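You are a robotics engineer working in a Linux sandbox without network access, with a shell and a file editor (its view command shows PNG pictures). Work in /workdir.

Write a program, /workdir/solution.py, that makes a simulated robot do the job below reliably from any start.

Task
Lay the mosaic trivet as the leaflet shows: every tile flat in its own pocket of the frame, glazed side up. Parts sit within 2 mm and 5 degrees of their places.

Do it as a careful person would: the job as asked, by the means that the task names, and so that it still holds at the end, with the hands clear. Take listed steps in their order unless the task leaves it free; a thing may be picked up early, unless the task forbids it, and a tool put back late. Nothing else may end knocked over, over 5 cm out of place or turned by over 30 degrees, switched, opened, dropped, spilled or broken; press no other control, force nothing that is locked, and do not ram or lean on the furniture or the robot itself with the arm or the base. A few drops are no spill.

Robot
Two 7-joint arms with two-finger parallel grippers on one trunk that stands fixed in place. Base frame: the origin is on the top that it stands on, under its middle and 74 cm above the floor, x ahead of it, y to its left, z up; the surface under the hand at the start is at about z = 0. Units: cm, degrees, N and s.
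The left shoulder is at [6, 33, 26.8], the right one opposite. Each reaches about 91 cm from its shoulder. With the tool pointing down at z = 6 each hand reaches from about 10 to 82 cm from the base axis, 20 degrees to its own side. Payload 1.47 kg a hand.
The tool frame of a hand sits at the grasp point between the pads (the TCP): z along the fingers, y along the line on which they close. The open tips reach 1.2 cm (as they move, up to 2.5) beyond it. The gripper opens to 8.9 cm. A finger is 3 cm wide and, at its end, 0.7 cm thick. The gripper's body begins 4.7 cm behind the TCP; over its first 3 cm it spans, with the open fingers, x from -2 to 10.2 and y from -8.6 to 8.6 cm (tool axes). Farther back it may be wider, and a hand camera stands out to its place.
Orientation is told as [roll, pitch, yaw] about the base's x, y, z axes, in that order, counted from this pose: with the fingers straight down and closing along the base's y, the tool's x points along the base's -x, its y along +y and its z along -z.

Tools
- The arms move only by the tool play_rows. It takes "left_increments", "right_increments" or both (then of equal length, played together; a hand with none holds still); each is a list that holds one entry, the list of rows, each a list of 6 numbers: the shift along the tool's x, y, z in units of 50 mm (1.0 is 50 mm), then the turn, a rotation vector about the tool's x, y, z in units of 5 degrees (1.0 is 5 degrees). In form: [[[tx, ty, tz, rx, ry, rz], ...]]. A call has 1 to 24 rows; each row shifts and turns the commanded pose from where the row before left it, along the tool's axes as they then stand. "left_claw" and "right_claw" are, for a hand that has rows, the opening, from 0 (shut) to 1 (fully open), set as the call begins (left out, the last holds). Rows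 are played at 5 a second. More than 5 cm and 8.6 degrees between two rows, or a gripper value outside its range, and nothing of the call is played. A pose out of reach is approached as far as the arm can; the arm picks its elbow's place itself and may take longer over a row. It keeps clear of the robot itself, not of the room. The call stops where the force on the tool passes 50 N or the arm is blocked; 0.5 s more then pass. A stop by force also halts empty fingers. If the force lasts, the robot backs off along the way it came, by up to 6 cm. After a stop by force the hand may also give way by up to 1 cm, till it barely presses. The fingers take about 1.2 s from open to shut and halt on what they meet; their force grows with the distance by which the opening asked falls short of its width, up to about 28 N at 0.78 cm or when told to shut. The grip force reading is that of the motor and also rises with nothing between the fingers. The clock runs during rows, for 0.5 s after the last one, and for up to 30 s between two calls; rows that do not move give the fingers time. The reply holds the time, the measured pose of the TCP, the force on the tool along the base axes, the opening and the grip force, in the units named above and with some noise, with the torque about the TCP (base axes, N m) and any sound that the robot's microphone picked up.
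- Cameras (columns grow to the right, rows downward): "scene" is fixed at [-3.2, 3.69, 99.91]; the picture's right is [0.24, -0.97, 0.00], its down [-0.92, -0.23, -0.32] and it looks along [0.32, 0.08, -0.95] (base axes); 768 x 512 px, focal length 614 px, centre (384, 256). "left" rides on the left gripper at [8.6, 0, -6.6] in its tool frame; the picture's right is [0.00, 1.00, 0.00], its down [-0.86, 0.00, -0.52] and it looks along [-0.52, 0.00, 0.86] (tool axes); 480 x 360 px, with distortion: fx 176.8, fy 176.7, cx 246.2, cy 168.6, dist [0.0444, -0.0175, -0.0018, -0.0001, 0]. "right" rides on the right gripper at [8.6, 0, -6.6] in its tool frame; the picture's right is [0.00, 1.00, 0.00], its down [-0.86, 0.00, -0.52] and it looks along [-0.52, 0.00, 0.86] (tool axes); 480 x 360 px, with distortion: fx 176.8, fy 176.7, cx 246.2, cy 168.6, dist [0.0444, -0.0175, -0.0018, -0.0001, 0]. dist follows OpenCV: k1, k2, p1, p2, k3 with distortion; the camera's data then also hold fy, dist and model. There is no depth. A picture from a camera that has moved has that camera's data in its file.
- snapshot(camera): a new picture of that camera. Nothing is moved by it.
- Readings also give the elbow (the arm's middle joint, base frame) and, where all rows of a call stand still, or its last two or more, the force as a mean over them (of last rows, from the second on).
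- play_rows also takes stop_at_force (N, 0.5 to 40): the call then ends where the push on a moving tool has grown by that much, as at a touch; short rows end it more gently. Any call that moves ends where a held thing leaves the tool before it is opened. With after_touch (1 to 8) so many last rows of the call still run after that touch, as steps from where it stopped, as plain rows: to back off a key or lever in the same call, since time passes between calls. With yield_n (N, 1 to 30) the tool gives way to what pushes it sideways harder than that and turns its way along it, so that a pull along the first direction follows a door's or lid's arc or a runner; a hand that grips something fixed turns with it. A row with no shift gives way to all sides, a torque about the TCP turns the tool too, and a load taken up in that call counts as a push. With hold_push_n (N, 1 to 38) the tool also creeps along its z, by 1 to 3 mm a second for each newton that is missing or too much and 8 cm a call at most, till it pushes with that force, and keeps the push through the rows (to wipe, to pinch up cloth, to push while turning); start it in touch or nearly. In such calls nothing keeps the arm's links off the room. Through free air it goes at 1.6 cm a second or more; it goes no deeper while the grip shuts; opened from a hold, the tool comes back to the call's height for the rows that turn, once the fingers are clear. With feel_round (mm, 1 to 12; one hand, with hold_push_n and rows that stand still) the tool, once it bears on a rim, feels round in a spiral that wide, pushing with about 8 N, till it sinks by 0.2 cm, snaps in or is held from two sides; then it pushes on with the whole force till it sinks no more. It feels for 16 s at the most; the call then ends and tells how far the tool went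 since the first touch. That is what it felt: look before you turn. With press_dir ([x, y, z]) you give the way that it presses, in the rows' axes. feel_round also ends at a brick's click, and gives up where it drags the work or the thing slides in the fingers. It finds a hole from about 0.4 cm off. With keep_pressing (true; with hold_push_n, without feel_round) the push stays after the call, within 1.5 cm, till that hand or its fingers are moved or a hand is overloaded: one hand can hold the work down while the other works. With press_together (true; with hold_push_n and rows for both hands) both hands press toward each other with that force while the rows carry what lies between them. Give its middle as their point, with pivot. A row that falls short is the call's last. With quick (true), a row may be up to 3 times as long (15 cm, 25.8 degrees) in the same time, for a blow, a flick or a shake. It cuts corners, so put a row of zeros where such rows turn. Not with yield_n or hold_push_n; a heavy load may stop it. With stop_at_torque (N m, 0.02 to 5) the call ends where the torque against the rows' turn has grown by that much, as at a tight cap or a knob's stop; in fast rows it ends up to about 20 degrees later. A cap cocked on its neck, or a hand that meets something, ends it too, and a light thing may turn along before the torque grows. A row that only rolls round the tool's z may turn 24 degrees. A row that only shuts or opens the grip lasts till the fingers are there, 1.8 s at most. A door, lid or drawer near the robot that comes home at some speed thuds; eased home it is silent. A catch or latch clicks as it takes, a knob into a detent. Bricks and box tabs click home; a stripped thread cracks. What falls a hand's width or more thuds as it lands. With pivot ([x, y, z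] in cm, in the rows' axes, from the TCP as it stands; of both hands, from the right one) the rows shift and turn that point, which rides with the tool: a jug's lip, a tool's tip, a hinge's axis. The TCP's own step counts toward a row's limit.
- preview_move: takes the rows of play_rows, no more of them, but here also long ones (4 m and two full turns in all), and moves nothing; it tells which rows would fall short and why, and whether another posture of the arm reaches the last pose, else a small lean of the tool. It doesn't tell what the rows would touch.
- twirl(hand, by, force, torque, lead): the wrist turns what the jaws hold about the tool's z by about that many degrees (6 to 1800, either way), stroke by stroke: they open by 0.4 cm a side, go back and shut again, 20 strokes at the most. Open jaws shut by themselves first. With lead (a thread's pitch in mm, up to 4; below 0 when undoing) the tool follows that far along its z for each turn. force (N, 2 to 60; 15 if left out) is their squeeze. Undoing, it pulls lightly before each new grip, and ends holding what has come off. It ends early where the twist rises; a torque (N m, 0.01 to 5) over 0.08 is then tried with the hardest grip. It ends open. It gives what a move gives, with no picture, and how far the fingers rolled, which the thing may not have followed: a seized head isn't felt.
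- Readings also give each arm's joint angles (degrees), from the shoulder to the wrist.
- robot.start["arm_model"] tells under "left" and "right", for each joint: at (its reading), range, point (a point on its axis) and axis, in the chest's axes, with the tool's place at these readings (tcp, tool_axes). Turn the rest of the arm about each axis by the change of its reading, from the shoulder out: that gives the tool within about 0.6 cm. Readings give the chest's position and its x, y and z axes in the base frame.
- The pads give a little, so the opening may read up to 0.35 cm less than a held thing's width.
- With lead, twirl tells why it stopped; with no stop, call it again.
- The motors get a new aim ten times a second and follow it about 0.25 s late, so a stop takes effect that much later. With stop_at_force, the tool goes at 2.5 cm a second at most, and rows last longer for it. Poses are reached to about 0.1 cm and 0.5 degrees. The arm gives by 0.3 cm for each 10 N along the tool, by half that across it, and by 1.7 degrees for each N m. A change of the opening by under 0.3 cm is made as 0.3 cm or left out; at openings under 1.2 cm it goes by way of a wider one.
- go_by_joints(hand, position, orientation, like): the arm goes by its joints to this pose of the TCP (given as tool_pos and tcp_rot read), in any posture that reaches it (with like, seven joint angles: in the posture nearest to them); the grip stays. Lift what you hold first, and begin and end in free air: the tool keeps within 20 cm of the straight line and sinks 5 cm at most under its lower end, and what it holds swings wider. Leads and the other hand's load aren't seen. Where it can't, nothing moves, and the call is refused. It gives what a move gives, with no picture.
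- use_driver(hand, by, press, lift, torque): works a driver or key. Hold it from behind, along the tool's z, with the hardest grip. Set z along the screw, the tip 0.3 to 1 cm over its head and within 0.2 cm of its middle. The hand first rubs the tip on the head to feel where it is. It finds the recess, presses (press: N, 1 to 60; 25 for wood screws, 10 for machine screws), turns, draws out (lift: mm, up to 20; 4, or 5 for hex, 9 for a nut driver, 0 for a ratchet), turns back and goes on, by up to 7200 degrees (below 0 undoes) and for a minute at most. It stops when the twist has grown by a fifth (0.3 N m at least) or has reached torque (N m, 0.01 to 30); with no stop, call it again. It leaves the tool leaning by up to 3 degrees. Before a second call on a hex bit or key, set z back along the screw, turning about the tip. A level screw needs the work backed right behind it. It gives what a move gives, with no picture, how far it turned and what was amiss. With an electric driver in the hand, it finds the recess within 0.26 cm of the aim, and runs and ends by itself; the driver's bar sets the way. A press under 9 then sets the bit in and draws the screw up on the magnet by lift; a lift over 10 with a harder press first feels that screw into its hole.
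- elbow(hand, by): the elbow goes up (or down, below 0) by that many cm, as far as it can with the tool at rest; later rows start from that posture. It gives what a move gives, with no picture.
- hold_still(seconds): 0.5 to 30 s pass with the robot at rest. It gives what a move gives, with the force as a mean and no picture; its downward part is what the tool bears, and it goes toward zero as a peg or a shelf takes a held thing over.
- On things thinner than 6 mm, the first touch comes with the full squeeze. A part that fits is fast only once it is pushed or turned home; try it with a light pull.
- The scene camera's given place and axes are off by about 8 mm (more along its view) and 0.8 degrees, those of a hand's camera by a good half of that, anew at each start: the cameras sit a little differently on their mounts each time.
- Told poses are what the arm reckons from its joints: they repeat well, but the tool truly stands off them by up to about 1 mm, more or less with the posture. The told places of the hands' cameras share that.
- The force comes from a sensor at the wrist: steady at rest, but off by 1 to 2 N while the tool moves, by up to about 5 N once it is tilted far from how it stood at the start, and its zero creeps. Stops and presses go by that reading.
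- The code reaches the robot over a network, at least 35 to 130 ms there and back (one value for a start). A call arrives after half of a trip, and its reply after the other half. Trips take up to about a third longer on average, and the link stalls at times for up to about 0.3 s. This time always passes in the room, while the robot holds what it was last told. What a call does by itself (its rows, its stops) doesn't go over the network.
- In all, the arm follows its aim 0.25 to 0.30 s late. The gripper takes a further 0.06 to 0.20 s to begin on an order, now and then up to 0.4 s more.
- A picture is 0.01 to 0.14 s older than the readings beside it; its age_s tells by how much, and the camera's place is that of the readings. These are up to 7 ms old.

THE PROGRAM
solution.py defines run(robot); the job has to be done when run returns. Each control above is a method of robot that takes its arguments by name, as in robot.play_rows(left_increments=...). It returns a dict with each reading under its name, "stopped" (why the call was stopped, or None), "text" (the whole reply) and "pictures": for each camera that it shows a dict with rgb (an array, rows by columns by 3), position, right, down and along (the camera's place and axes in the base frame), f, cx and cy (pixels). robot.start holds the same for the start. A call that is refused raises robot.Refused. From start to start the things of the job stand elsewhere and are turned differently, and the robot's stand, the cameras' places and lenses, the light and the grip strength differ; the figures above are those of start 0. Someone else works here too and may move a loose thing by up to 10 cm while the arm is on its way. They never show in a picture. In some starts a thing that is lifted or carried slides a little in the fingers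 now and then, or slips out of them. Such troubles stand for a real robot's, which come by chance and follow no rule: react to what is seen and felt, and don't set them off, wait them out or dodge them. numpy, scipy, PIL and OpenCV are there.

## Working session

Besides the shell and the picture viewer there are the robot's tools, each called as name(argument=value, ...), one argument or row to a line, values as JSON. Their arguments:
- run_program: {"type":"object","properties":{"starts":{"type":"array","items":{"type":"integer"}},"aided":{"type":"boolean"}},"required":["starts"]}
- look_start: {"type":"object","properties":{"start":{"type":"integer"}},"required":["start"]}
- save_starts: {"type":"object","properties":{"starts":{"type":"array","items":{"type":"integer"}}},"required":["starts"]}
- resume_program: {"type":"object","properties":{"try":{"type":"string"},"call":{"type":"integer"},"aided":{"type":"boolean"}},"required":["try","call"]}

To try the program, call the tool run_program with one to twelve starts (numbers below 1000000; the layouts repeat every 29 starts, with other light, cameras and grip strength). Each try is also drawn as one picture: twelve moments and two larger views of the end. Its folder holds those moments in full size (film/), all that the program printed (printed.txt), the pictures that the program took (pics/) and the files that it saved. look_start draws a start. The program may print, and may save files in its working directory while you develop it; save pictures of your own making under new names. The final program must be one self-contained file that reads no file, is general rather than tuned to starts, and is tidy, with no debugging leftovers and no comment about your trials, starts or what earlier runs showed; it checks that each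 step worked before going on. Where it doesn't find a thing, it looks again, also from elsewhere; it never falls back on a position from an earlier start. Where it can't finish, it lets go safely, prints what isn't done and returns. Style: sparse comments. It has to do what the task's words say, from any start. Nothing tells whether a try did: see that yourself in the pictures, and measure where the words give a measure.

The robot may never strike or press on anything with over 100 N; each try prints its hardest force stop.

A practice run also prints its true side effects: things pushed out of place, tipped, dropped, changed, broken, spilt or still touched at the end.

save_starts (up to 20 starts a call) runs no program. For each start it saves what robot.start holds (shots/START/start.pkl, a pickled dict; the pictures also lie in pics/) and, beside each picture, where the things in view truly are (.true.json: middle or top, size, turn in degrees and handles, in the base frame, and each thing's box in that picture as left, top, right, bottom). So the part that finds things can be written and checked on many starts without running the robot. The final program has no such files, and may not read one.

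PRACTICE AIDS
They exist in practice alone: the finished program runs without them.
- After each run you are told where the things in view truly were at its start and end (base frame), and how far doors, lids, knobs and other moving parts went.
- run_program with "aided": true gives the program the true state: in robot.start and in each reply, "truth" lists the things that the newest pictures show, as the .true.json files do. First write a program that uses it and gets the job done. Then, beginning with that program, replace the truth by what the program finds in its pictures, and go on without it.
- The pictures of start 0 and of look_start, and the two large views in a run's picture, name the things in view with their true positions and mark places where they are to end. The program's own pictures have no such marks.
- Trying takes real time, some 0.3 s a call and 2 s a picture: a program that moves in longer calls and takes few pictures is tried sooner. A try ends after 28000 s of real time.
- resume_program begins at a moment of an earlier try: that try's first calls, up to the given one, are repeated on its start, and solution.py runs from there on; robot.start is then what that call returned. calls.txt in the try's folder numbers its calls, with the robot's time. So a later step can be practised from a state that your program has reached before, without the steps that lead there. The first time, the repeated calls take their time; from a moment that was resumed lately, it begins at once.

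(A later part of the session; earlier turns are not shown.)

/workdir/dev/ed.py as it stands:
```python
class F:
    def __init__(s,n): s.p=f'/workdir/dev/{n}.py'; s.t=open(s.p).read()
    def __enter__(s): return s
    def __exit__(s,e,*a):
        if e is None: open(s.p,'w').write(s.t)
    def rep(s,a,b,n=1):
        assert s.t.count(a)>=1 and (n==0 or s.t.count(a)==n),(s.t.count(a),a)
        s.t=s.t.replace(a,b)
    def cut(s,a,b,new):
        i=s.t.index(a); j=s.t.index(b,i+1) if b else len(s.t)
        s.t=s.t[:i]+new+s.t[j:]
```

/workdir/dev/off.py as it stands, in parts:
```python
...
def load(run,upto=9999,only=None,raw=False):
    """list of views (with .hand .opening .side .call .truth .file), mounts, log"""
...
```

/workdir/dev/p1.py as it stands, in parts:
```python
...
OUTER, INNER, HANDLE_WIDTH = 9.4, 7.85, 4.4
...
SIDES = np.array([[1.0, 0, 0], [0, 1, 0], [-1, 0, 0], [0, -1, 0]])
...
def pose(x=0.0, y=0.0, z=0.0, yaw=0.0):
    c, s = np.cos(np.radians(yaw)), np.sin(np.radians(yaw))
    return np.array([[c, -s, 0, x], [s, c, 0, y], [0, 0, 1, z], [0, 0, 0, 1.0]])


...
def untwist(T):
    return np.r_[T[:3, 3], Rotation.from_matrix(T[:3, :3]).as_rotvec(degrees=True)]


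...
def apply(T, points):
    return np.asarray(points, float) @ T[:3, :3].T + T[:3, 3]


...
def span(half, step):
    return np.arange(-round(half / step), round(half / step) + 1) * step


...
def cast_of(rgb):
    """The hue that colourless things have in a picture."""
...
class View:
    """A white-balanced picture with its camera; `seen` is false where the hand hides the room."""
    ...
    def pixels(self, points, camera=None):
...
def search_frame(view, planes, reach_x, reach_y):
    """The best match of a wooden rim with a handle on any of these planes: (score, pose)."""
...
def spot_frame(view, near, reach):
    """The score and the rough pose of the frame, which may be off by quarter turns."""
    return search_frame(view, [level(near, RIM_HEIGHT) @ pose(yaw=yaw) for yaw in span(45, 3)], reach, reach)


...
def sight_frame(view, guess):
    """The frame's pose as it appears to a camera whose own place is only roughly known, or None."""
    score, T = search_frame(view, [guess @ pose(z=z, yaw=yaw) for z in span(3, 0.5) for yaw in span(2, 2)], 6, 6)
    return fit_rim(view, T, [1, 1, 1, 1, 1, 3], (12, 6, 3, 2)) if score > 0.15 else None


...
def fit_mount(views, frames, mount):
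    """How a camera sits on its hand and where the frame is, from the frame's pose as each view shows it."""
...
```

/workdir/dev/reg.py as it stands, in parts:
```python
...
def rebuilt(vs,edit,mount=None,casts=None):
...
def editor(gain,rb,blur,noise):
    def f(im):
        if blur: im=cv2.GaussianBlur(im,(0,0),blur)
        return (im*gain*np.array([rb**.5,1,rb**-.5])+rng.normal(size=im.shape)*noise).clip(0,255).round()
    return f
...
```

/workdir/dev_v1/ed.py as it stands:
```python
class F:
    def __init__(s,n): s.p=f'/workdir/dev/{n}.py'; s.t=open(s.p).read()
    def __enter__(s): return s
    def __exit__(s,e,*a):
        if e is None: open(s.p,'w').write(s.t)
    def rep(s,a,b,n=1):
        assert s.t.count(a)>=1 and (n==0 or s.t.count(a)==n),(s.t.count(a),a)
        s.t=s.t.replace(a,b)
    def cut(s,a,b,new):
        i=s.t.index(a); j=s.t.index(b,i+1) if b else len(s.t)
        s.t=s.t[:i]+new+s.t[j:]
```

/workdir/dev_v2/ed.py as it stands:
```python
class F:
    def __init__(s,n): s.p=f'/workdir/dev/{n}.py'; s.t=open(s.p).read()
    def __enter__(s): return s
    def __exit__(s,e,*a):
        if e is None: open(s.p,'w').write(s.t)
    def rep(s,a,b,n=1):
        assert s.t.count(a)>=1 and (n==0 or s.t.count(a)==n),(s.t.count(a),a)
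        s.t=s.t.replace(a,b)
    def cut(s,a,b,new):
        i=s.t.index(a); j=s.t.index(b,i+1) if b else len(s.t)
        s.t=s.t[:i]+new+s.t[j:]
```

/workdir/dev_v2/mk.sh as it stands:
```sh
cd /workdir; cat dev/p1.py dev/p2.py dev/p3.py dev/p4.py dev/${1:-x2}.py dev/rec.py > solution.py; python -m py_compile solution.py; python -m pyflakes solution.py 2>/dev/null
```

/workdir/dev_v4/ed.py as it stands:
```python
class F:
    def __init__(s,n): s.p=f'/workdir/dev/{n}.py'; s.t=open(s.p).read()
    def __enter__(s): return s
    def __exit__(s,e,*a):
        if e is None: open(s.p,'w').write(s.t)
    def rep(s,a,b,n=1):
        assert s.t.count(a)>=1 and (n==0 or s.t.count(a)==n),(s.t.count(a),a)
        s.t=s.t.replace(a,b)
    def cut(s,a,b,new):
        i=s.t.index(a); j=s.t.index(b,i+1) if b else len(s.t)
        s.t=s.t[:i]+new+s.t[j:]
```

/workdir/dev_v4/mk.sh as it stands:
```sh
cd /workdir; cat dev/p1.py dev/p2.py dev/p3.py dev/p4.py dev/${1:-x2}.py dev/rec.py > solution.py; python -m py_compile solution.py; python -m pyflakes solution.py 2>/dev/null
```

View /workdir/v/a.png

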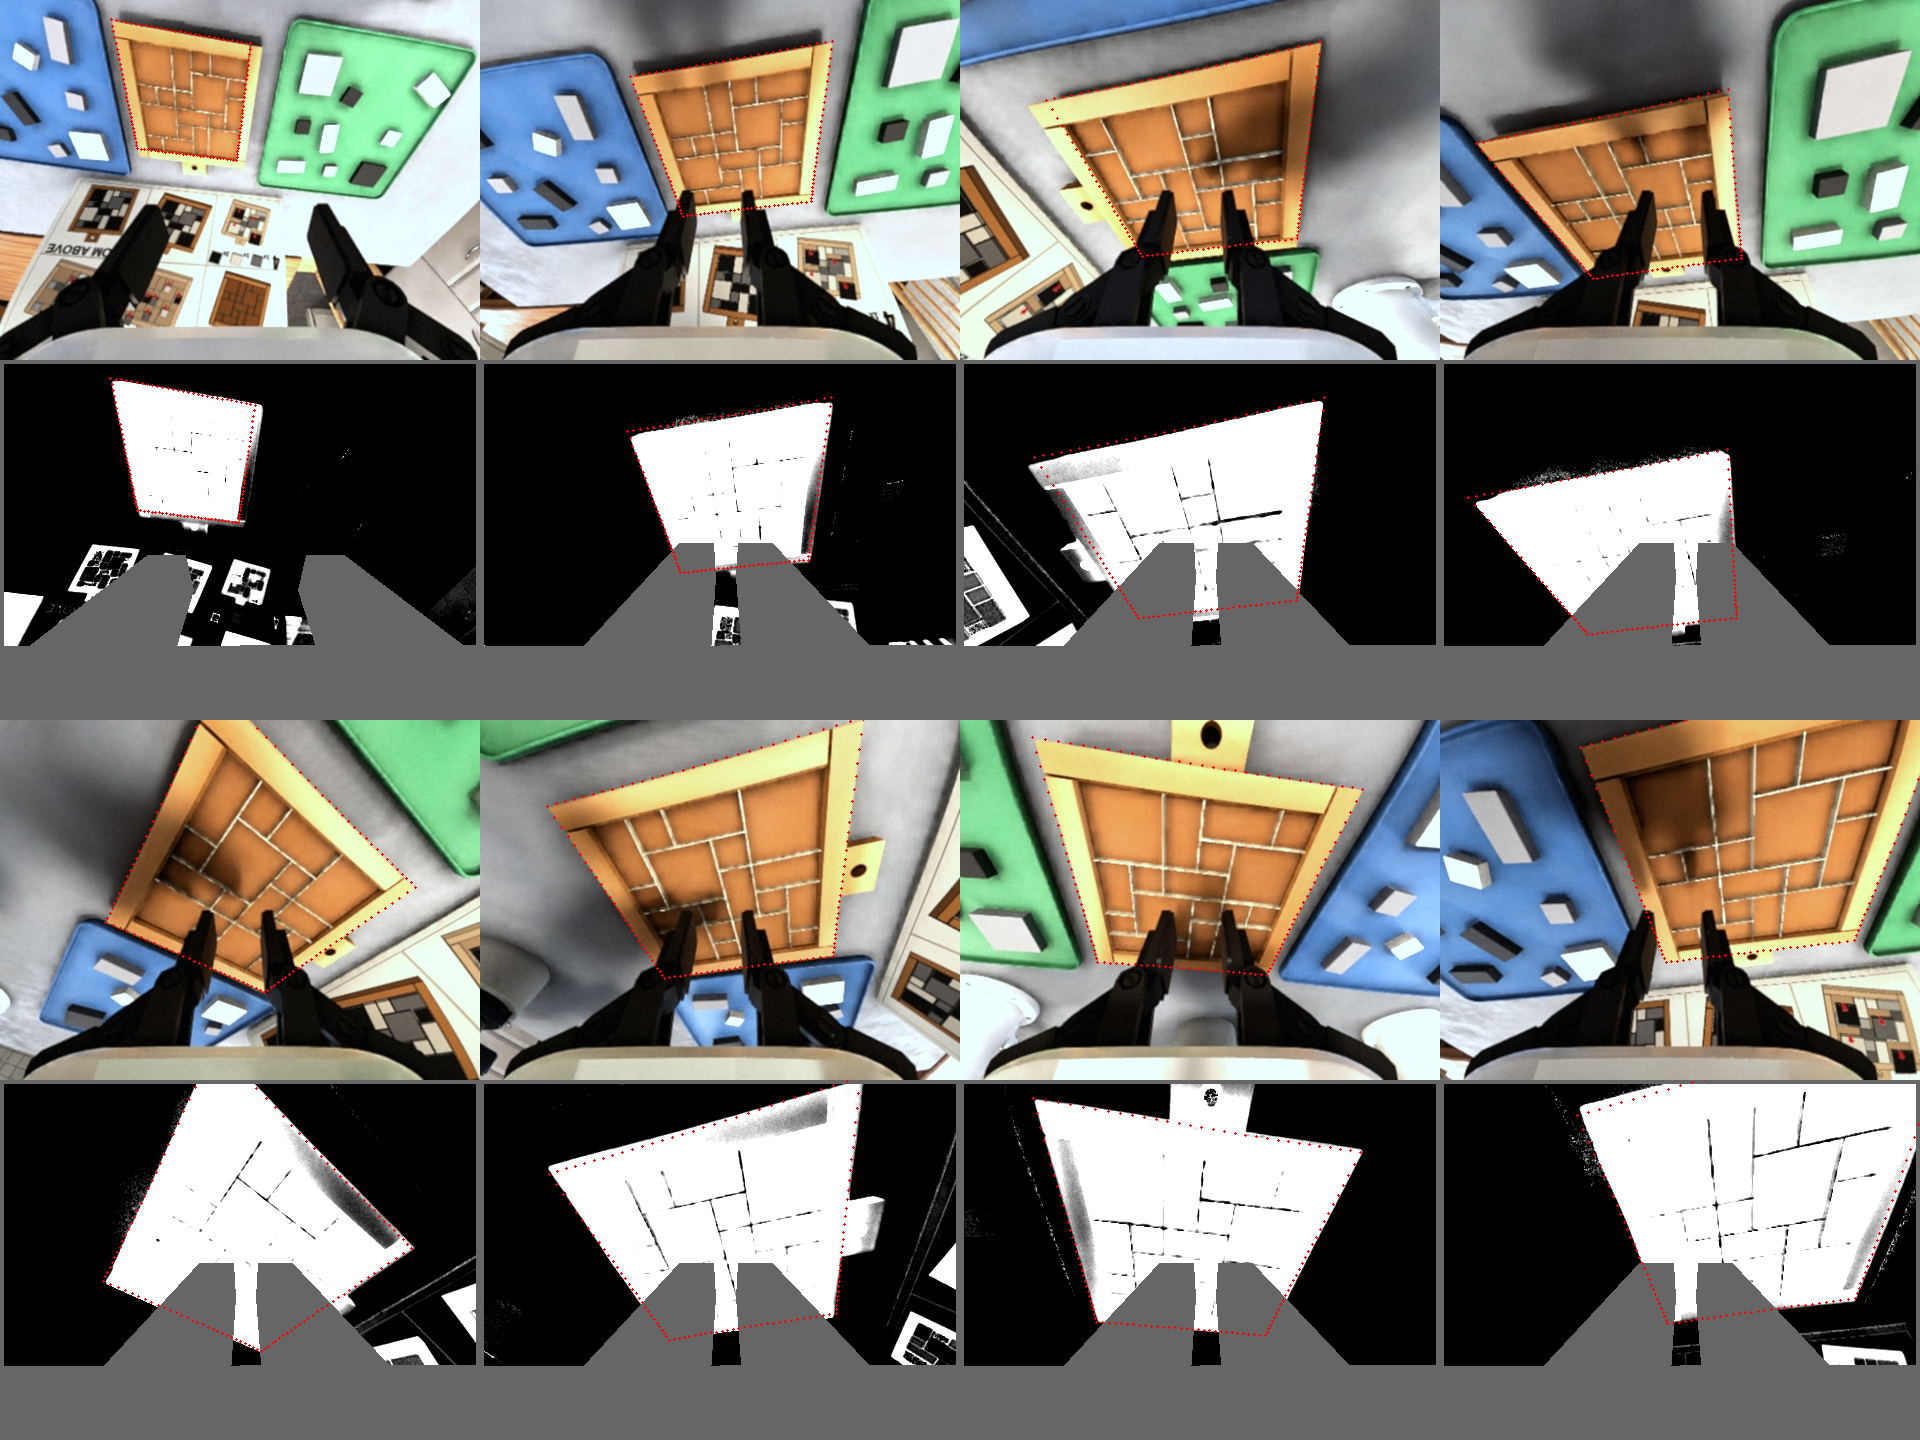

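```bash
cd /workdir/dev && python - <<'E'
from ed import F
with F('p1') as f:
    f.rep('''def colourless(colour):''','''def balanced(rgb, cast):
    """A picture without its colour cast; overexposed red is estimated from blue and green."""
    red, green, blue = cv2.split(rgb / cast)
    return cv2.merge([np.maximum(red, (rgb[..., 0] > 240) * (1.65 * green - 0.65 * blue)), green, blue])


def colourless(colour):''')
with F('p3') as f:
    f.rep("View(rgb / np.median(self.casts, 0), picture,","View(balanced(rgb, np.median(self.casts, 0)), picture,")
E
time python reg.py 039_start1058 039_start119 039_start120 039_start1082 039_start1028 039_start1001 039_start1098 039_start23 2>&1 | grep -v '^fit'
```

```text
039_start1058 236.0
   as is: 0.88 z2.1 y0 tr1 7/7 [-8.43  0.6   6.6 ] [29.51  4.97  0.16] P18
   bright: 0.88 z2.1 y0 tr1 7/7 [-8.42  0.6   6.6 ] [29.51  4.97  0.17] P18
   bright cold: 0.74 z-0.3 y0 tr1 7/7 FAIL the views of the frame disagree
   bright warm: 0.88 z2.2 y0 tr1 7/7 [-8.42  0.59  6.59] [29.51  4.98  0.18] P18
   dim: 0.75 z-0.4 y0 tr1 7/7 FAIL the views of the frame disagree
   dim blur: 0.76 z-0.4 y0 tr1 7/7 [-8.38  0.61  6.55] [29.52  5.    0.22] P18
039_start119 119.0
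   as is: 0.75 z2.6 y0 tr2 7/7 [-8.52  0.36  6.18] [34.57 20.04 -0.1 ] P18 bwwggbgbgwwbwgwbgb tr1 b2 b2 b4 g2 g4 w2 w3 w3 w3
   bright: 0.74 z2.6 y0 tr2 7/7 [-8.48  0.34  6.14] [34.57 20.05 -0.03] P18 bwwggbgbgwwbwgwbgb tr1 b2 b2 b4 g2 g4 w2 w3 w3 w3
   bright cold: 0.74 z2.6 y0 tr2 7/7 [-8.49  0.34  6.15] [34.57 20.05 -0.03] P18 bwwggbgbgwwbwgwbgb tr1 b2 b2 b4 g2 g4 w2 w3 w3 w3
   bright warm: 0.74 z2.6 y0 tr2 7/7 [-8.48  0.33  6.14] [34.57 20.05 -0.02] P18 bwwggbgbgwwbwgwbgb tr1 b2 b2 b4 g2 g4 w2 w3 w3 w3
   dim: 0.76 z2.6 y0 tr2 7/7 [-8.52  0.36  6.18] [34.56 20.04 -0.09] P18 bwwggbgbgwwbwgwbgb tr1 b2 b2 b4 g2 g4 w2 w3 w3 w3
   dim blur: 0.74 z2.6 y0 tr2 7/7 [-8.52  0.36  6.18] [34.57 20.04 -0.08] P18 bwwggbgbgwwbwgwbgb tr1 b2 b2 b4 g2 g4 w2 w3 w3 w3
039_start120 109.0
   as is: 0.88 z1.0 y0 tr2 7/7 [-9.11  0.37  7.63] [29.5  20.02  0.18] P18 bwwggbgbgwwbwgwbgb
   bright: 0.76 z1.0 y0 tr2 7/7 FAIL the views of the frame disagree
   bright cold: 0.77 z1.0 y0 tr2 7/7 FAIL the views of the frame disagree
   bright warm: 0.76 z1.0 y0 tr2 7/7 FAIL the views of the frame disagree
   dim: 0.86 z1.0 y0 tr2 7/7 [-9.1   0.37  7.64] [29.5  20.02  0.16] P18 bwwggbgbgwwbwgwbgb
   dim blur: 0.88 z1.0 y0 tr2 7/7 [-9.1   0.36  7.64] [29.49 20.02  0.19] P18 bwwggbgbgwwbwgwbgb
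039_start1082 91.25
   as is: 0.93 z1.5 y0 tr1 7/7 [-8.53 -0.17  7.22] [29.51 15.01 -0.06] P18 bwwggbgbgwwbwgwbgb
   bright: 0.81 z2.0 y0 tr1 7/7 FAIL the views of the frame disagree
   bright cold: 0.80 z0.4 y0 tr1 7/7 [-8.45 -0.18  7.17] [29.52 15.04 -0.04] P18 bwwggbgbgwwbwgwbgb
   bright warm: 0.81 z2.0 y0 tr1 7/7 FAIL the views of the frame disagree
   dim: 0.92 z1.5 y0 tr1 7/7 [-8.52 -0.17  7.22] [29.51 15.01 -0.08] P18 bwwggbgbgwwbwgwbgb
   dim blur: 0.91 z1.5 y0 tr1 7/7 [-8.53 -0.17  7.22] [29.51 15.01 -0.06] P18 bwwggbgbgwwbwgwbgb
039_start1028 145.0
   as is: 0.80 z2.5 y0 tr2 7/7 [-8.44 -0.04  6.19] [29.49 15.   -0.12] P18 bwwggbgbgwwbwgwbgb
   bright: 0.77 z2.9 y0 tr2 7/7 [-8.38 -0.04  6.13] [29.49 15.01 -0.13] P18 bwwggbgbgwwbwgwbgb
   bright cold: 0.77 z2.9 y0 tr2 7/7 [-8.38 -0.04  6.13] [29.49 15.01 -0.1 ] P18 bwwggbgbgwwbwgwbgb
   bright warm: 0.33 z2.4 y0 tr1 6/7 FAIL the views of the frame disagree
   dim: 0.80 z2.5 y0 tr2 7/7 [-8.45 -0.04  6.18] [29.49 15.01 -0.14] P18 bwwggbgbgwwbwgwbgb
   dim blur: 0.79 z2.5 y0 tr2 7/7 [-8.43 -0.03  6.19] [29.49 15.01 -0.18] P18 bwwggbgbgwwbwgwbgb
039_start1001 128.0
   as is: 0.74 z2.9 y-2 tr0 7/7 [-7.63 -0.14  5.88] [24.5  14.12 -2.47] P18 bwwggbgbgwwbwgwbgb
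   bright: 0.74 z3.2 y-2 tr0 7/7 [-7.59 -0.15  5.83] [24.51 14.14 -2.53] P18 bwwggbgbgwwbwgwbgb
   bright cold: 0.74 z3.1 y-2 tr0 7/7 [-7.56 -0.14  5.86] [24.51 14.15 -2.51] P18 bwwggbgbgwwbwgwbgb
   bright warm: 0.74 z3.2 y-2 tr0 7/7 [-7.58 -0.16  5.83] [24.5  14.14 -2.44] P18 bwwggbgbgwwbwgwbgb
   dim: 0.73 z2.9 y-2 tr0 7/7 [-7.62 -0.14  5.89] [24.5  14.12 -2.46] P18 bwwggbgbgwwbwgwbgb
   dim blur: 0.73 z2.9 y-2 tr0 7/7 [-7.62 -0.13  5.89] [24.5  14.11 -2.48] P18 bwwggbgbgwwbwgwbgb
039_start1098 170.0
   as is: 0.85 z2.1 y0 tr0 5/6 [-8.45  0.21  6.6 ] [25.17 20.83 -0.35] P18 bwwggbgbgwwbwgwbgb
   bright: 0.85 z2.3 y0 tr0 5/6 [-8.45  0.21  6.59] [25.17 20.83 -0.34] P18 bwwggbgbgwwbwgwbgb
   bright cold: 0.85 z2.2 y0 tr0 6/6 [-8.46  0.2   6.59] [25.17 20.83 -0.33] P18 bwwggbgbgwwbwgwbgb
   bright warm: 0.85 z2.4 y0 tr0 6/6 [-8.45  0.2   6.58] [25.18 20.83 -0.32] P18 bwwggbgbgwwbwgwbgb
   dim: 0.85 z2.2 y0 tr0 5/6 [-8.45  0.21  6.6 ] [25.17 20.83 -0.38] P18 bwwggbgbgwwbwgwbgb
   dim blur: 0.84 z2.2 y0 tr1 6/6 [-8.46  0.2   6.59] [25.17 20.83 -0.31] P18 bwwggbgbgwwbwgwbgb
039_start23 144.0
   as is: 0.94 z1.9 y0 tr1 7/7 [-9.09  0.08  6.87] [29.51 10.01 -0.06] P18 bwwggbgbgwwbwgwbgb
   bright: 0.84 z2.2 y0 tr1 7/7 [-9.04  0.05  6.82] [29.52 10.04  0.01] P18 bwwggbgbgwwbwgwbgb
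   bright cold: 0.82 z2.1 y0 tr1 7/7 FAIL the views of the frame disagree
   bright warm: 0.84 z2.2 y0 tr1 7/7 [-9.04  0.05  6.81] [29.52 10.04  0.04] P18 bwwggbgbgwwbwgwbgb
   dim: 0.93 z1.9 y0 tr2 7/7 [-9.09  0.08  6.87] [29.51 10.01 -0.07] P18 bwwggbgbgwwbwgwbgb
   dim blur: 0.92 z1.9 y0 tr1 7/7 [-9.08  0.08  6.87] [29.51 10.01 -0.02] P18 bwwggbgbgwwbwgwbgb
real	1m23.015s
user	1m32.852s
sys	0m0.343s
```

```bash
cd /workdir/dev && cat > t3.py <<'E'
from reg import *
import builtins
run=sys.argv[1]; rb=float(sys.argv[2])
views,mounts,log=load(run,24,raw=True)
L=[v for v in views if v.side=='left']
base=np.percentile(L[0].lens['rgb'][...,1],75)
m0=L[0].mount0
L=rebuilt(L,editor(235/base,rb,0,1))
ims=[]; fr=[]
s,T0=spot_frame(L[0],pose(36,14),24); g=spot_frame(L[1],T0,14)[1]
for i,v in enumerate(L):
    guess=T0 if i==0 else g
    score,C=search_frame(v, [guess @ pose(z=z, yaw=yaw) for z in span(3, 0.5) for yaw in span(2, 2)], 6, 6)
    T=sight_frame(v,guess); fr.append(T)
    print(cast_of(np.float32(v.lens['rgb'])), round(score,2), untwist(C), untwist(T))
    im=np.ascontiguousarray(v.rgb[...,::-1].clip(0,255).astype(np.uint8))
    w=cv2.cvtColor(((v.woody+.4)*255).astype(np.uint8),cv2.COLOR_GRAY2BGR)
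    ring=np.concatenate([s*OUTER+np.cross([0,0,1],s)*np.linspace(-9.4,9.4,30)[:,None] for s in SIDES])
    for p in v.pixels(apply(T,ring)): cv2.circle(im,tuple(int(x) for x in p),1,(0,0,255),-1)
    for p in v.pixels(apply(C,ring)): cv2.circle(w,tuple(int(x) for x in p),1,(0,0,255),-1)
    ims.append(im)
cv2.imwrite('/workdir/v/a.png',np.vstack([np.hstack(ims[:4]),np.hstack(ims[4:8])]))
off.print=builtins.print
try: fit_mount(L[1:],fr[1:],m0)
except Setback as e: print(e)
E
python t3.py 039_start23 .85; python t3.py 039_start1082 1;  python t3.py 039_start120 1
```

```text
[0.952 0.985 1.065] 0.82 [29.6 10.   2.1  0.   0.   0. ] [29.977 10.032  2.142  0.381 -0.732 -0.091]
[0.943 0.98  1.085] 0.62 [29.6  8.8  0.1  0.   0.   0. ] [29.919  8.892  0.216  0.009 -0.27  -0.005]
[0.937 0.976 1.092] 0.6 [29.6 10.4  1.6  0.   0.   0. ] [29.743 10.416  1.922  0.526 -0.009 -0.189]
[0.937 0.978 1.093] 0.51 [29.6 10.   2.1  0.   0.   0. ] [29.804 10.013  1.735 -1.643 -0.953  0.731]
[0.935 0.978 1.094] 0.52 [29.6  9.6  2.1  0.   0.   0. ] [29.666  9.597  1.81  -0.729 -0.193  0.059]
[0.931 0.979 1.099] 0.61 [29.2  9.6  2.1  0.   0.   0. ] [29.278  9.61   1.9   -0.306 -0.358 -0.056]
[0.935 0.979 1.092] 0.61 [29.2 10.   2.1  0.   0.   0. ] [29.083 10.01   1.963  0.881  0.258 -0.23 ]
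[0.968 0.983 1.058] 0.44 [30.   9.6  1.6  0.   0.   0. ] [29.957  9.398  1.487  4.145  2.046 -0.868]
fit [-0.044 -0.117 -0.445  0.328  0.54  -0.176 -0.419  1.114  0.431  0.   ] [0.091 0.071 0.137 0.079 0.117 0.255] 0.8429878048780488 []
fit [ 0.144 -0.166 -0.405  0.305  0.077  0.031 -0.397  1.153 -0.028 -0.39 ] [0.044 0.07  0.097 0.135 0.083 0.202] 0.9586666666666667 [16, 16, 15, 16, 16, 16, 16]
[1.05  0.987 0.965] 0.81 [29.2 14.8  2.1  0.   0.   0. ] [29.242 15.045  1.967 -0.346 -0.904  0.118]
[1.073 0.988 0.947] 0.62 [29.2 14.4  0.6  0.   0.   0. ] [29.259 14.796  0.477 -3.076  7.935 -0.114]
[1.056 0.98  0.965] 0.62 [29.2 14.8  1.6  0.   0.   0. ] [29.466 14.871  1.556  0.333 -0.058  0.116]
[1.061 0.984 0.959] 0.54 [28.8 15.2  1.6  0.   0.   0. ] [29.297 15.374  1.391 -2.012 -0.686  0.824]
[1.053 0.982 0.97 ] 0.54 [29.2 15.2  1.6  0.   0.   0. ] [29.467 15.214  1.468 -0.658 -0.217  0.271]
[1.057 0.986 0.961] 0.63 [29.6 15.2  1.6  0.   0.   0. ] [29.747 15.155  1.51   0.05   0.983  0.184]
[1.066 0.986 0.951] 0.65 [29.6 14.8  1.6  0.   0.   0. ] [29.677 15.035  1.509 -0.617  0.101  0.155]
[1.072 0.983 0.95 ] 0.43 [29.2 15.2  1.6  0.   0.   2. ] [29.108 14.666  1.142  4.91   0.643  0.614]
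fit [-0.229  0.504 -0.434  0.133  0.435  0.125  0.246  0.21   0.753  0.   ] [0.066 0.131 0.166 0.101 0.196 0.24 ] 0.8393135725429017 []
fit [-0.079  0.458 -0.389  0.121  0.022  0.232  0.259  0.237  0.351 -0.592] [0.038 0.062 0.141 0.1   0.174 0.078] 0.9205729166666666 [16, 16, 16, 16, 16, 16, 16]
[1.108 1.005 0.898] 0.77 [29.6 19.2  1.6  0.   0.   0. ] [29.651 19.409  0.96   3.45   1.083  0.158]
[1.132 1.005 0.882] 0.61 [29.558 18.801 -0.4    0.     0.    -2.   ] [29.664 18.621 -0.689 -0.151  0.029  0.361]
[1.113 0.996 0.901] 0.6 [29.6 20.   0.6  0.   0.   0. ] [30.024 20.248  1.082 -0.143  0.421  0.148]
[1.116 1.    0.896] 0.52 [29.2 19.6  1.1  0.   0.   0. ] [29.631 19.797  0.939 -1.356  0.152  0.915]
[1.12  0.999 0.896] 0.54 [29.2 19.6  1.1  0.   0.   0. ] [29.353 19.558  0.912 -0.137  0.766  0.308]
[1.113 1.002 0.897] 0.63 [28.8 20.   1.1  0.   0.   0. ] [29.084 19.772  0.995  0.582  0.562  0.161]
[1.114 1.    0.897] 0.65 [29.2 20.4  1.1  0.   0.   0. ] [29.183 20.239  1.046  1.456 -0.251  0.119]
[1.136 1.001 0.881] 0.43 [30.4 19.2  0.1  0.   0.   0. ] [29.511 19.121 -0.208 -0.013  0.332  0.149]
fit [ 0.095  0.517 -1.357 -0.097  1.065  1.382 -0.176  1.292 -0.759  0.   ] [0.124 0.316 0.708 0.219 0.249 0.224] 0.8078602620087336 []
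the views of the frame disagree
```

View /workdir/v/a.png

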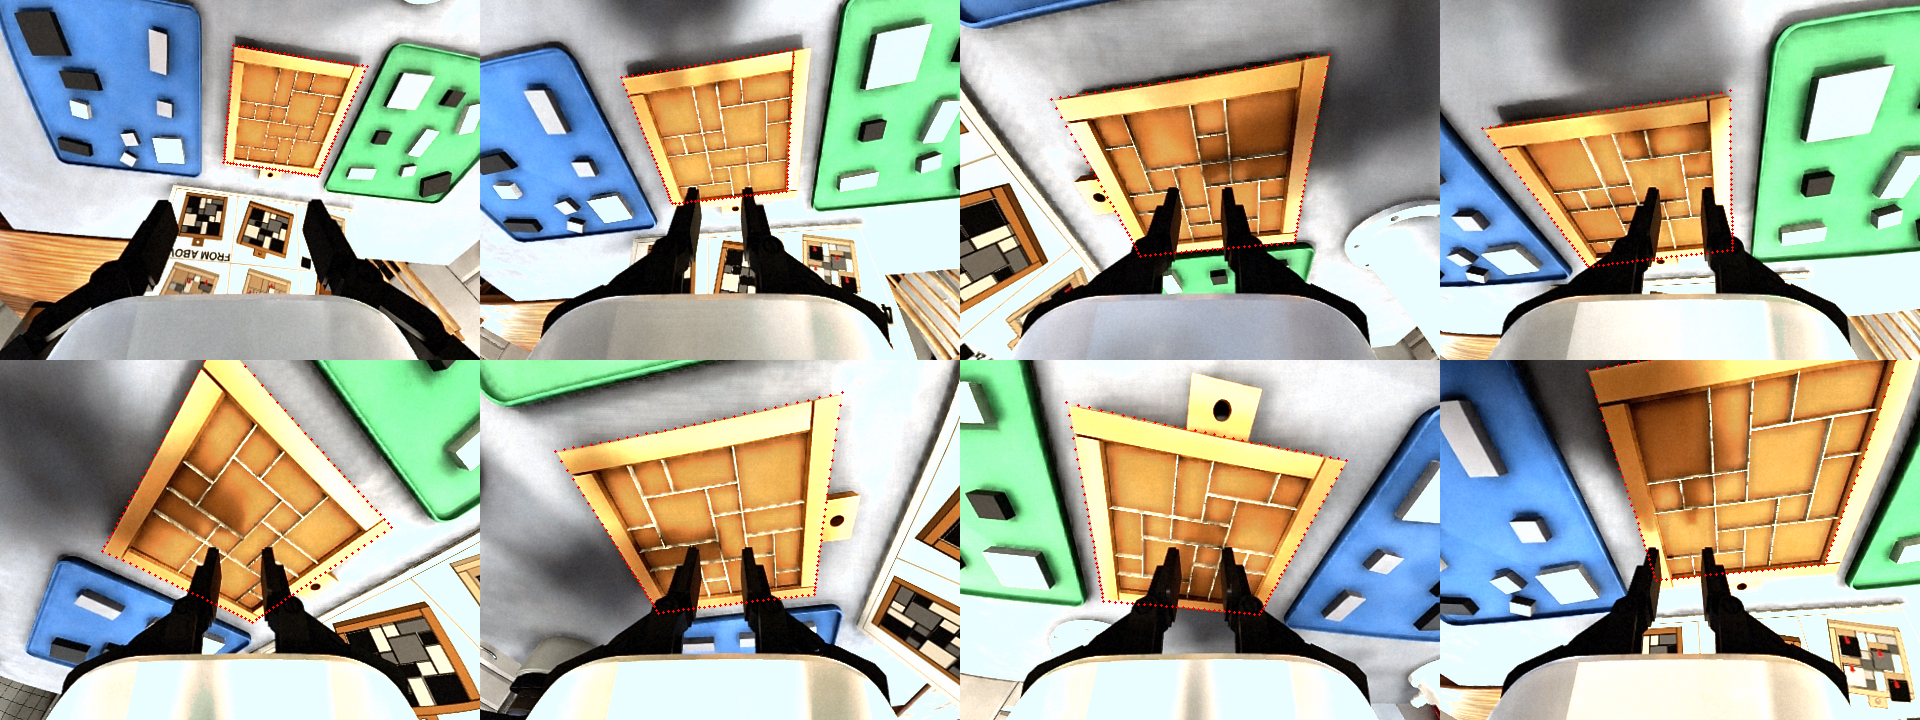

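```bash
cd /workdir && python - <<'E'
import pickle,glob,numpy as np
rows=[]
for f in glob.glob('shots/10*/start.pkl'):
    s=pickle.load(open(f,'rb')); n=f.split('/')[1]
    if len(n)<4: continue
    for side in ('left','right'):
        im=np.array(s['pictures'][side]['rgb'])[:200]
        rows.append((round(float((im[...,0]>245).mean()),3),round(float((im[...,1]>245).mean()),3),round(float((im[...,2]>245).mean()),3),int(np.percentile(im[...,1],75)),n,side))
for r in sorted(rows,key=lambda r:-max(r[:3]))[:14]: print(r)
E
cat dev/x2.py; cat dev/ev.sh; bash dev/mk.sh
```

```text
(0.221, 0.14, 0.027, 228, '1058', 'left')
(0.035, 0.014, 0.014, 173, '1010', 'left')
(0.035, 0.02, 0.011, 170, '1084', 'left')
(0.034, 0.017, 0.015, 167, '1051', 'left')
(0.032, 0.013, 0.011, 191, '1040', 'left')
(0.031, 0.031, 0.029, 176, '1070', 'right')
(0.031, 0.019, 0.019, 168, '1069', 'right')
(0.028, 0.018, 0.013, 179, '1088', 'left')
(0.025, 0.023, 0.019, 178, '1058', 'right')
(0.025, 0.017, 0.015, 148, '1054', 'right')
(0.024, 0.024, 0.022, 174, '1029', 'right')
(0.024, 0.01, 0.0, 151, '1016', 'left')
(0.024, 0.005, 0.0, 157, '1028', 'left')
(0.024, 0.019, 0.001, 162, '1036', 'left')

_rng = np.random.default_rng(1)
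def FAULT(job):
    return np.eye(4)
# ev.sh RUN [n] : capitalised events, compact
grep -E '^\[[0-9]+\] [A-Z]' /workdir/runs/$1/trace.txt | grep -v PLAN | sed -E 's/([0-9]\.[0-9])[0-9]{2}/\1/g; s/ +/ /g; s/Setback: (the )?/!/; s/ 0\. -?0\. / /; s/\[ /[/g; s/, /,/g' | grep -v 'on purpose' | cut -c1-62 | head -${2:-200} | tail -n +${3:-1} | tr '\n' ';'; echo
```

run_program(
  starts=[1058,119,1040,1070,1010,120],
)

```text
start 1058: the program ran to its end; ended at 1436 s after 574 calls; force stops 0; side effects: none; picture: runs/040_start1058/film.png
truly, at the start (base frame, cm): trivet frame middle [31.0, 5.0, 1.1], turned -90.0 degrees; large black tile middle [37.7, 38.7, 0.9], turned -4.0 degrees; large white tile middle [38.6, -13.2, 0.9], turned -87.0 degrees; large grey tile middle [22.3, 23.3, 0.9], turned -88.0 degrees; large black tile middle [22.8, -28.1, 0.9], turned 5.0 degrees; oblong white tile middle [37.7, 23.3, 0.9], turned -84.0 degrees; oblong black tile middle [38.2, -28.5, 0.9], turned -98.0 degrees; oblong white tile middle [31.4, 28.3, 0.9], turned -169.0 degrees; oblong black tile middle [33.5, -22.3, 0.9], turned 19.0 degrees; oblong white tile middle [22.1, 40.8, 0.9], turned 62.0 degrees; oblong grey tile middle [23.2, -12.7, 0.9], turned -9.0 degrees; small grey tile middle [37.7, 31.0, 0.9], turned -83.0 degrees; small grey tile middle [40.4, -19.0, 0.9], turned 106.0 degrees; small white tile middle [30.0, 38.7, 0.9], turned -5.0 degrees; small grey tile middle [30.9, -12.9, 0.9], turned -98.0 degrees; small black tile middle [30.0, 23.3, 0.9], turned -86.0 degrees
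truly, at the end (base frame, cm): trivet frame middle [31.0, 5.0, 1.1], turned -90.0 degrees; large black tile middle [24.3, -0.1, 2.0], turned 0.0 degrees; large white tile middle [32.1, -0.2, 2.0], turned -90.0 degrees; large grey tile middle [26.9, 7.6, 2.0], turned -180.0 degrees; large black tile middle [34.7, 10.2, 2.0], turned 90.0 degrees; oblong white tile middle [34.7, 6.3, 2.0], turned 0.0 degrees; oblong black tile middle [30.8, 5.0, 2.0], turned -89.0 degrees; oblong white tile middle [24.3, 3.7, 2.0], turned -180.0 degrees; oblong black tile middle [36.0, 2.4, 2.0], turned 89.0 degrees; oblong white tile middle [29.5, 11.5, 2.0], turned 0.0 degrees; oblong grey tile middle [23.0, 10.2, 2.0], turned 90.0 degrees; small grey tile middle [28.2, -1.5, 2.0], turned -1.0 degrees; small grey tile middle [36.0, -1.5, 2.0], turned 90.0 degrees; small white tile middle [23.0, 6.4, 2.0], turned -90.0 degrees; small grey tile middle [28.2, 3.7, 2.0], turned -90.0 degrees; small black tile middle [25.6, 11.5, 2.0], turned -90.0 degrees
[571] The mosaic is laid.

start 119: the program ran to its end; ended at 1177 s after 490 calls; force stops 0; side effects: none; picture: runs/040_start119/film.png
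truly, at the start (base frame, cm): trivet frame middle [36.0, 20.0, 1.1], turned -90.0 degrees; large black tile middle [42.7, 53.7, 0.9], turned -4.0 degrees; large white tile middle [43.1, 0.6, 0.9], turned -92.0 degrees; large grey tile middle [27.3, 38.3, 0.9], turned -88.0 degrees; large black tile middle [28.5, -10.8, 0.9], turned -11.0 degrees; oblong white tile middle [42.7, 38.3, 0.9], turned -84.0 degrees; oblong black tile middle [44.5, -15.4, 0.9], turned 94.0 degrees; oblong white tile middle [32.4, 45.8, 0.9], turned 110.0 degrees; oblong black tile middle [40.4, -5.9, 0.9], turned -10.0 degrees; oblong white tile middle [27.3, 53.7, 0.9], turned -94.0 degrees; oblong grey tile middle [27.8, 2.4, 0.9], turned -13.0 degrees; small grey tile middle [40.5, 46.4, 0.9], turned -170.0 degrees; small grey tile middle [36.4, -12.1, 0.9], turned 9.0 degrees; small white tile middle [33.6, 56.6, 0.9], turned 98.0 degrees; small grey tile middle [35.5, 1.5, 0.9], turned -103.0 degrees; small black tile middle [35.0, 38.3, 0.9], turned -86.0 degrees
truly, at the end (base frame, cm): trivet frame middle [36.0, 20.0, 1.1], turned -90.0 degrees; large black tile middle [39.7, 25.2, 2.0], turned 0.0 degrees; large white tile middle [37.1, 14.9, 2.0], turned -90.0 degrees; large grey tile middle [31.9, 22.6, 2.0], turned -90.0 degrees; large black tile middle [29.3, 14.9, 2.0], turned 0.0 degrees; oblong white tile middle [39.7, 21.3, 2.0], turned -1.0 degrees; oblong black tile middle [41.0, 17.4, 2.0], turned -90.0 degrees; oblong white tile middle [29.3, 18.8, 2.0], turned -180.0 degrees; oblong black tile middle [35.8, 20.0, 2.0], turned -90.0 degrees; oblong white tile middle [34.5, 26.5, 2.0], turned -180.0 degrees; oblong grey tile middle [28.0, 25.2, 2.0], turned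 -90.0 degrees; small grey tile middle [38.4, 18.8, 2.0], turned 180.0 degrees; small grey tile middle [33.2, 13.5, 2.0], turned 90.0 degrees; small white tile middle [28.0, 21.4, 2.0], turned 180.0 degrees; small grey tile middle [41.0, 13.5, 2.0], turned -90.0 degrees; small black tile middle [33.2, 16.1, 2.0], turned -90.0 degrees
[488] The mosaic is laid.

start 1040: the program ran to its end; ended at 1167 s after 478 calls; force stops 0; side effects: none; picture: runs/040_start1040/film.png
truly, at the start (base frame, cm): trivet frame middle [31.0, 20.0, 1.1], turned -90.0 degrees; large black tile middle [37.7, 53.7, 0.9], turned -4.0 degrees; large white tile middle [38.0, -0.2, 0.9], turned -89.0 degrees; large grey tile middle [22.3, 38.3, 0.9], turned -88.0 degrees; large black tile middle [21.9, -16.4, 0.9], turned 66.0 degrees; oblong white tile middle [37.7, 38.3, 0.9], turned -84.0 degrees; oblong black tile middle [37.9, -13.6, 0.9], turned 51.0 degrees; oblong white tile middle [32.4, 49.6, 0.9], turned -92.0 degrees; oblong black tile middle [29.9, -7.5, 0.9], turned -100.0 degrees; oblong white tile middle [21.7, 55.9, 0.9], turned -129.0 degrees; oblong grey tile middle [22.7, 0.6, 0.9], turned -10.0 degrees; small grey tile middle [37.7, 46.0, 0.9], turned -83.0 degrees; small grey tile middle [38.2, -6.5, 0.9], turned -157.0 degrees; small white tile middle [26.8, 56.7, 0.9], turned 88.0 degrees; small grey tile middle [30.4, 0.2, 0.9], turned -100.0 degrees; small black tile middle [30.0, 38.3, 0.9], turned -86.0 degrees
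truly, at the end (base frame, cm): trivet frame middle [31.0, 20.0, 1.1], turned -90.0 degrees; large black tile middle [24.3, 14.8, 2.0], turned 1.0 degrees; large white tile middle [32.1, 14.8, 2.0], turned -90.0 degrees; large grey tile middle [26.9, 22.6, 2.0], turned 0.0 degrees; large black tile middle [34.7, 25.2, 2.0], turned 90.0 degrees; oblong white tile middle [24.3, 18.7, 2.0], turned 0.0 degrees; oblong black tile middle [36.0, 17.4, 2.0], turned 91.0 degrees; oblong white tile middle [29.5, 26.5, 2.0], turned 0.0 degrees; oblong black tile middle [30.8, 20.0, 2.0], turned -90.0 degrees; oblong white tile middle [34.7, 21.4, 2.0], turned -180.0 degrees; oblong grey tile middle [23.0, 25.2, 2.0], turned 90.0 degrees; small grey tile middle [33.4, 18.7, 2.0], turned -90.0 degrees; small grey tile middle [28.2, 13.5, 2.0], turned -90.0 degrees; small white tile middle [23.0, 21.4, 2.0], turned 90.0 degrees; small grey tile middle [28.2, 18.7, 2.0], turned -90.0 degrees; small black tile middle [25.6, 26.5, 2.0], turned -90.0 degrees
[476] The mosaic is laid.

start 1070: the program ran to its end; ended at 1251 s after 503 calls; force stops 0; side effects: none; picture: runs/040_start1070/film.png
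truly, at the start (base frame, cm): trivet frame middle [31.0, 20.0, 1.1], turned -90.0 degrees; large black tile middle [39.4, 56.1, 0.9], turned 101.0 degrees; large white tile middle [37.7, 1.7, 0.9], turned -86.0 degrees; large grey tile middle [22.3, 38.3, 0.9], turned -88.0 degrees; large black tile middle [22.3, -13.7, 0.9], turned 7.0 degrees; oblong white tile middle [37.7, 38.3, 0.9], turned -84.0 degrees; oblong black tile middle [30.3, -13.7, 0.9], turned 14.0 degrees; oblong white tile middle [30.0, 46.0, 0.9], turned -3.0 degrees; oblong black tile middle [31.5, -6.6, 0.9], turned 52.0 degrees; oblong white tile middle [24.7, 50.9, 0.9], turned 30.0 degrees; oblong grey tile middle [22.3, 1.7, 0.9], turned -7.0 degrees; small grey tile middle [34.7, 49.9, 0.9], turned -4.0 degrees; small grey tile middle [40.6, -17.4, 0.9], turned 60.0 degrees; small white tile middle [30.3, 51.1, 0.9], turned 94.0 degrees; small grey tile middle [30.0, 1.7, 0.9], turned -97.0 degrees; small black tile middle [30.0, 38.3, 0.9], turned -86.0 degrees
truly, at the end (base frame, cm): trivet frame middle [31.0, 20.0, 1.1], turned -90.0 degrees; large black tile middle [34.7, 25.2, 2.0], turned -180.0 degrees; large white tile middle [32.1, 14.8, 2.0], turned -90.0 degrees; large grey tile middle [26.9, 22.6, 2.0], turned 0.0 degrees; large black tile middle [24.3, 14.8, 2.0], turned -90.0 degrees; oblong white tile middle [34.7, 21.3, 2.0], turned 0.0 degrees; oblong black tile middle [36.0, 17.4, 2.0], turned 91.0 degrees; oblong white tile middle [24.3, 18.7, 2.0], turned 0.0 degrees; oblong black tile middle [30.8, 20.0, 2.0], turned 90.0 degrees; oblong white tile middle [29.5, 26.5, 2.0], turned 0.0 degrees; oblong grey tile middle [23.0, 25.2, 2.0], turned 90.0 degrees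; small grey tile middle [28.2, 18.7, 2.0], turned 0.0 degrees; small grey tile middle [36.0, 13.5, 2.0], turned 90.0 degrees; small white tile middle [30.8, 23.9, 2.0], turned 90.0 degrees; small grey tile middle [33.4, 18.8, 2.0], turned -90.0 degrees; small black tile middle [25.6, 26.5, 2.0], turned -90.0 degrees
[500] The mosaic is laid.

start 1010: the program ran to its end; ended at 1277 s after 506 calls; force stops 0; side effects: none; picture: runs/040_start1010/film.png
truly, at the start (base frame, cm): trivet frame middle [36.0, 15.0, 1.1], turned -90.0 degrees; large black tile middle [43.7, 50.4, 0.9], turned 120.0 degrees; large white tile middle [43.4, -4.8, 0.9], turned -89.0 degrees; large grey tile middle [27.3, 33.3, 0.9], turned -88.0 degrees; large black tile middle [27.2, -19.3, 0.9], turned 4.0 degrees; oblong white tile middle [42.7, 33.3, 0.9], turned -84.0 degrees; oblong black tile middle [32.7, -10.2, 0.9], turned -7.0 degrees; oblong white tile middle [35.0, 41.0, 0.9], turned -3.0 degrees; oblong black tile middle [33.3, -16.0, 0.9], turned 87.0 degrees; oblong white tile middle [25.2, 47.6, 0.9], turned 131.0 degrees; oblong grey tile middle [28.0, -4.0, 0.9], turned -10.0 degrees; small grey tile middle [40.6, 39.7, 0.9], turned 65.0 degrees; small grey tile middle [44.5, -15.9, 0.9], turned -29.0 degrees; small white tile middle [33.0, 51.8, 0.9], turned 150.0 degrees; small grey tile middle [35.7, -4.4, 0.9], turned -100.0 degrees; small black tile middle [35.0, 33.3, 0.9], turned -86.0 degrees
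truly, at the end (base frame, cm): trivet frame middle [36.0, 15.0, 1.1], turned -90.0 degrees; large black tile middle [39.7, 20.2, 2.0], turned -90.0 degrees; large white tile middle [37.1, 9.8, 2.0], turned -90.0 degrees; large grey tile middle [31.9, 17.6, 2.0], turned 0.0 degrees; large black tile middle [29.3, 9.9, 2.0], turned 90.0 degrees; oblong white tile middle [29.3, 13.7, 2.0], turned 0.0 degrees; oblong black tile middle [35.8, 15.0, 2.0], turned 91.0 degrees; oblong white tile middle [34.5, 21.5, 2.0], turned 0.0 degrees; oblong black tile middle [41.0, 12.4, 2.0], turned 89.0 degrees; oblong white tile middle [39.7, 16.3, 2.0], turned 0.0 degrees; oblong grey tile middle [28.0, 20.2, 2.0], turned -90.0 degrees; small grey tile middle [41.0, 8.5, 2.0], turned 0.0 degrees; small grey tile middle [38.4, 13.8, 2.0], turned 0.0 degrees; small white tile middle [28.0, 16.3, 2.0], turned -90.0 degrees; small grey tile middle [33.2, 13.7, 2.0], turned -90.0 degrees; small black tile middle [30.6, 21.6, 2.0], turned 90.0 degrees
[504] The mosaic is laid.

start 120: the program ran to its end; ended at 1230 s after 506 calls; force stops 0; side effects: none; picture: runs/040_start120/film.png
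truly, at the start (base frame, cm): trivet frame middle [31.0, 20.0, 1.1], turned -90.0 degrees; large black tile middle [38.5, 55.1, 0.9], turned 121.0 degrees; large white tile middle [37.8, 0.0, 0.9], turned -85.0 degrees; large grey tile middle [22.3, 38.3, 0.9], turned -88.0 degrees; large black tile middle [22.5, -15.4, 0.9], turned 7.0 degrees; oblong white tile middle [37.7, 38.3, 0.9], turned -84.0 degrees; oblong black tile middle [39.6, -16.9, 0.9], turned 80.0 degrees; oblong white tile middle [30.0, 46.0, 0.9], turned -3.0 degrees; oblong black tile middle [27.8, -12.1, 0.9], turned -86.0 degrees; oblong white tile middle [24.8, 51.3, 0.9], turned -159.0 degrees; oblong grey tile middle [22.4, 0.0, 0.9], turned -7.0 degrees; small grey tile middle [35.9, 47.2, 0.9], turned 109.0 degrees; small grey tile middle [40.7, -7.7, 0.9], turned -123.0 degrees; small white tile middle [24.8, 57.4, 0.9], turned 146.0 degrees; small grey tile middle [30.1, 0.0, 0.9], turned -96.0 degrees; small black tile middle [30.0, 38.3, 0.9], turned -86.0 degrees
truly, at the end (base frame, cm): trivet frame middle [31.0, 20.0, 1.1], turned -90.0 degrees; large black tile middle [34.7, 25.2, 2.0], turned 180.0 degrees; large white tile middle [32.1, 14.8, 2.0], turned -90.0 degrees; large grey tile middle [26.9, 22.6, 2.0], turned 0.0 degrees; large black tile middle [24.3, 14.8, 2.0], turned -90.0 degrees; oblong white tile middle [34.7, 21.3, 2.0], turned 0.0 degrees; oblong black tile middle [30.8, 20.1, 2.0], turned -90.0 degrees; oblong white tile middle [24.3, 18.8, 2.0], turned 0.0 degrees; oblong black tile middle [36.0, 17.4, 2.0], turned -91.0 degrees; oblong white tile middle [29.5, 26.6, 2.0], turned -180.0 degrees; oblong grey tile middle [23.0, 25.2, 2.0], turned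 -89.0 degrees; small grey tile middle [33.4, 18.7, 2.0], turned 90.0 degrees; small grey tile middle [28.2, 18.7, 2.0], turned -90.0 degrees; small white tile middle [23.0, 21.4, 2.0], turned 90.0 degrees; small grey tile middle [28.2, 13.5, 2.0], turned -90.0 degrees; small black tile middle [25.6, 26.6, 2.0], turned -90.0 degrees
[503] The mosaic is laid.
```

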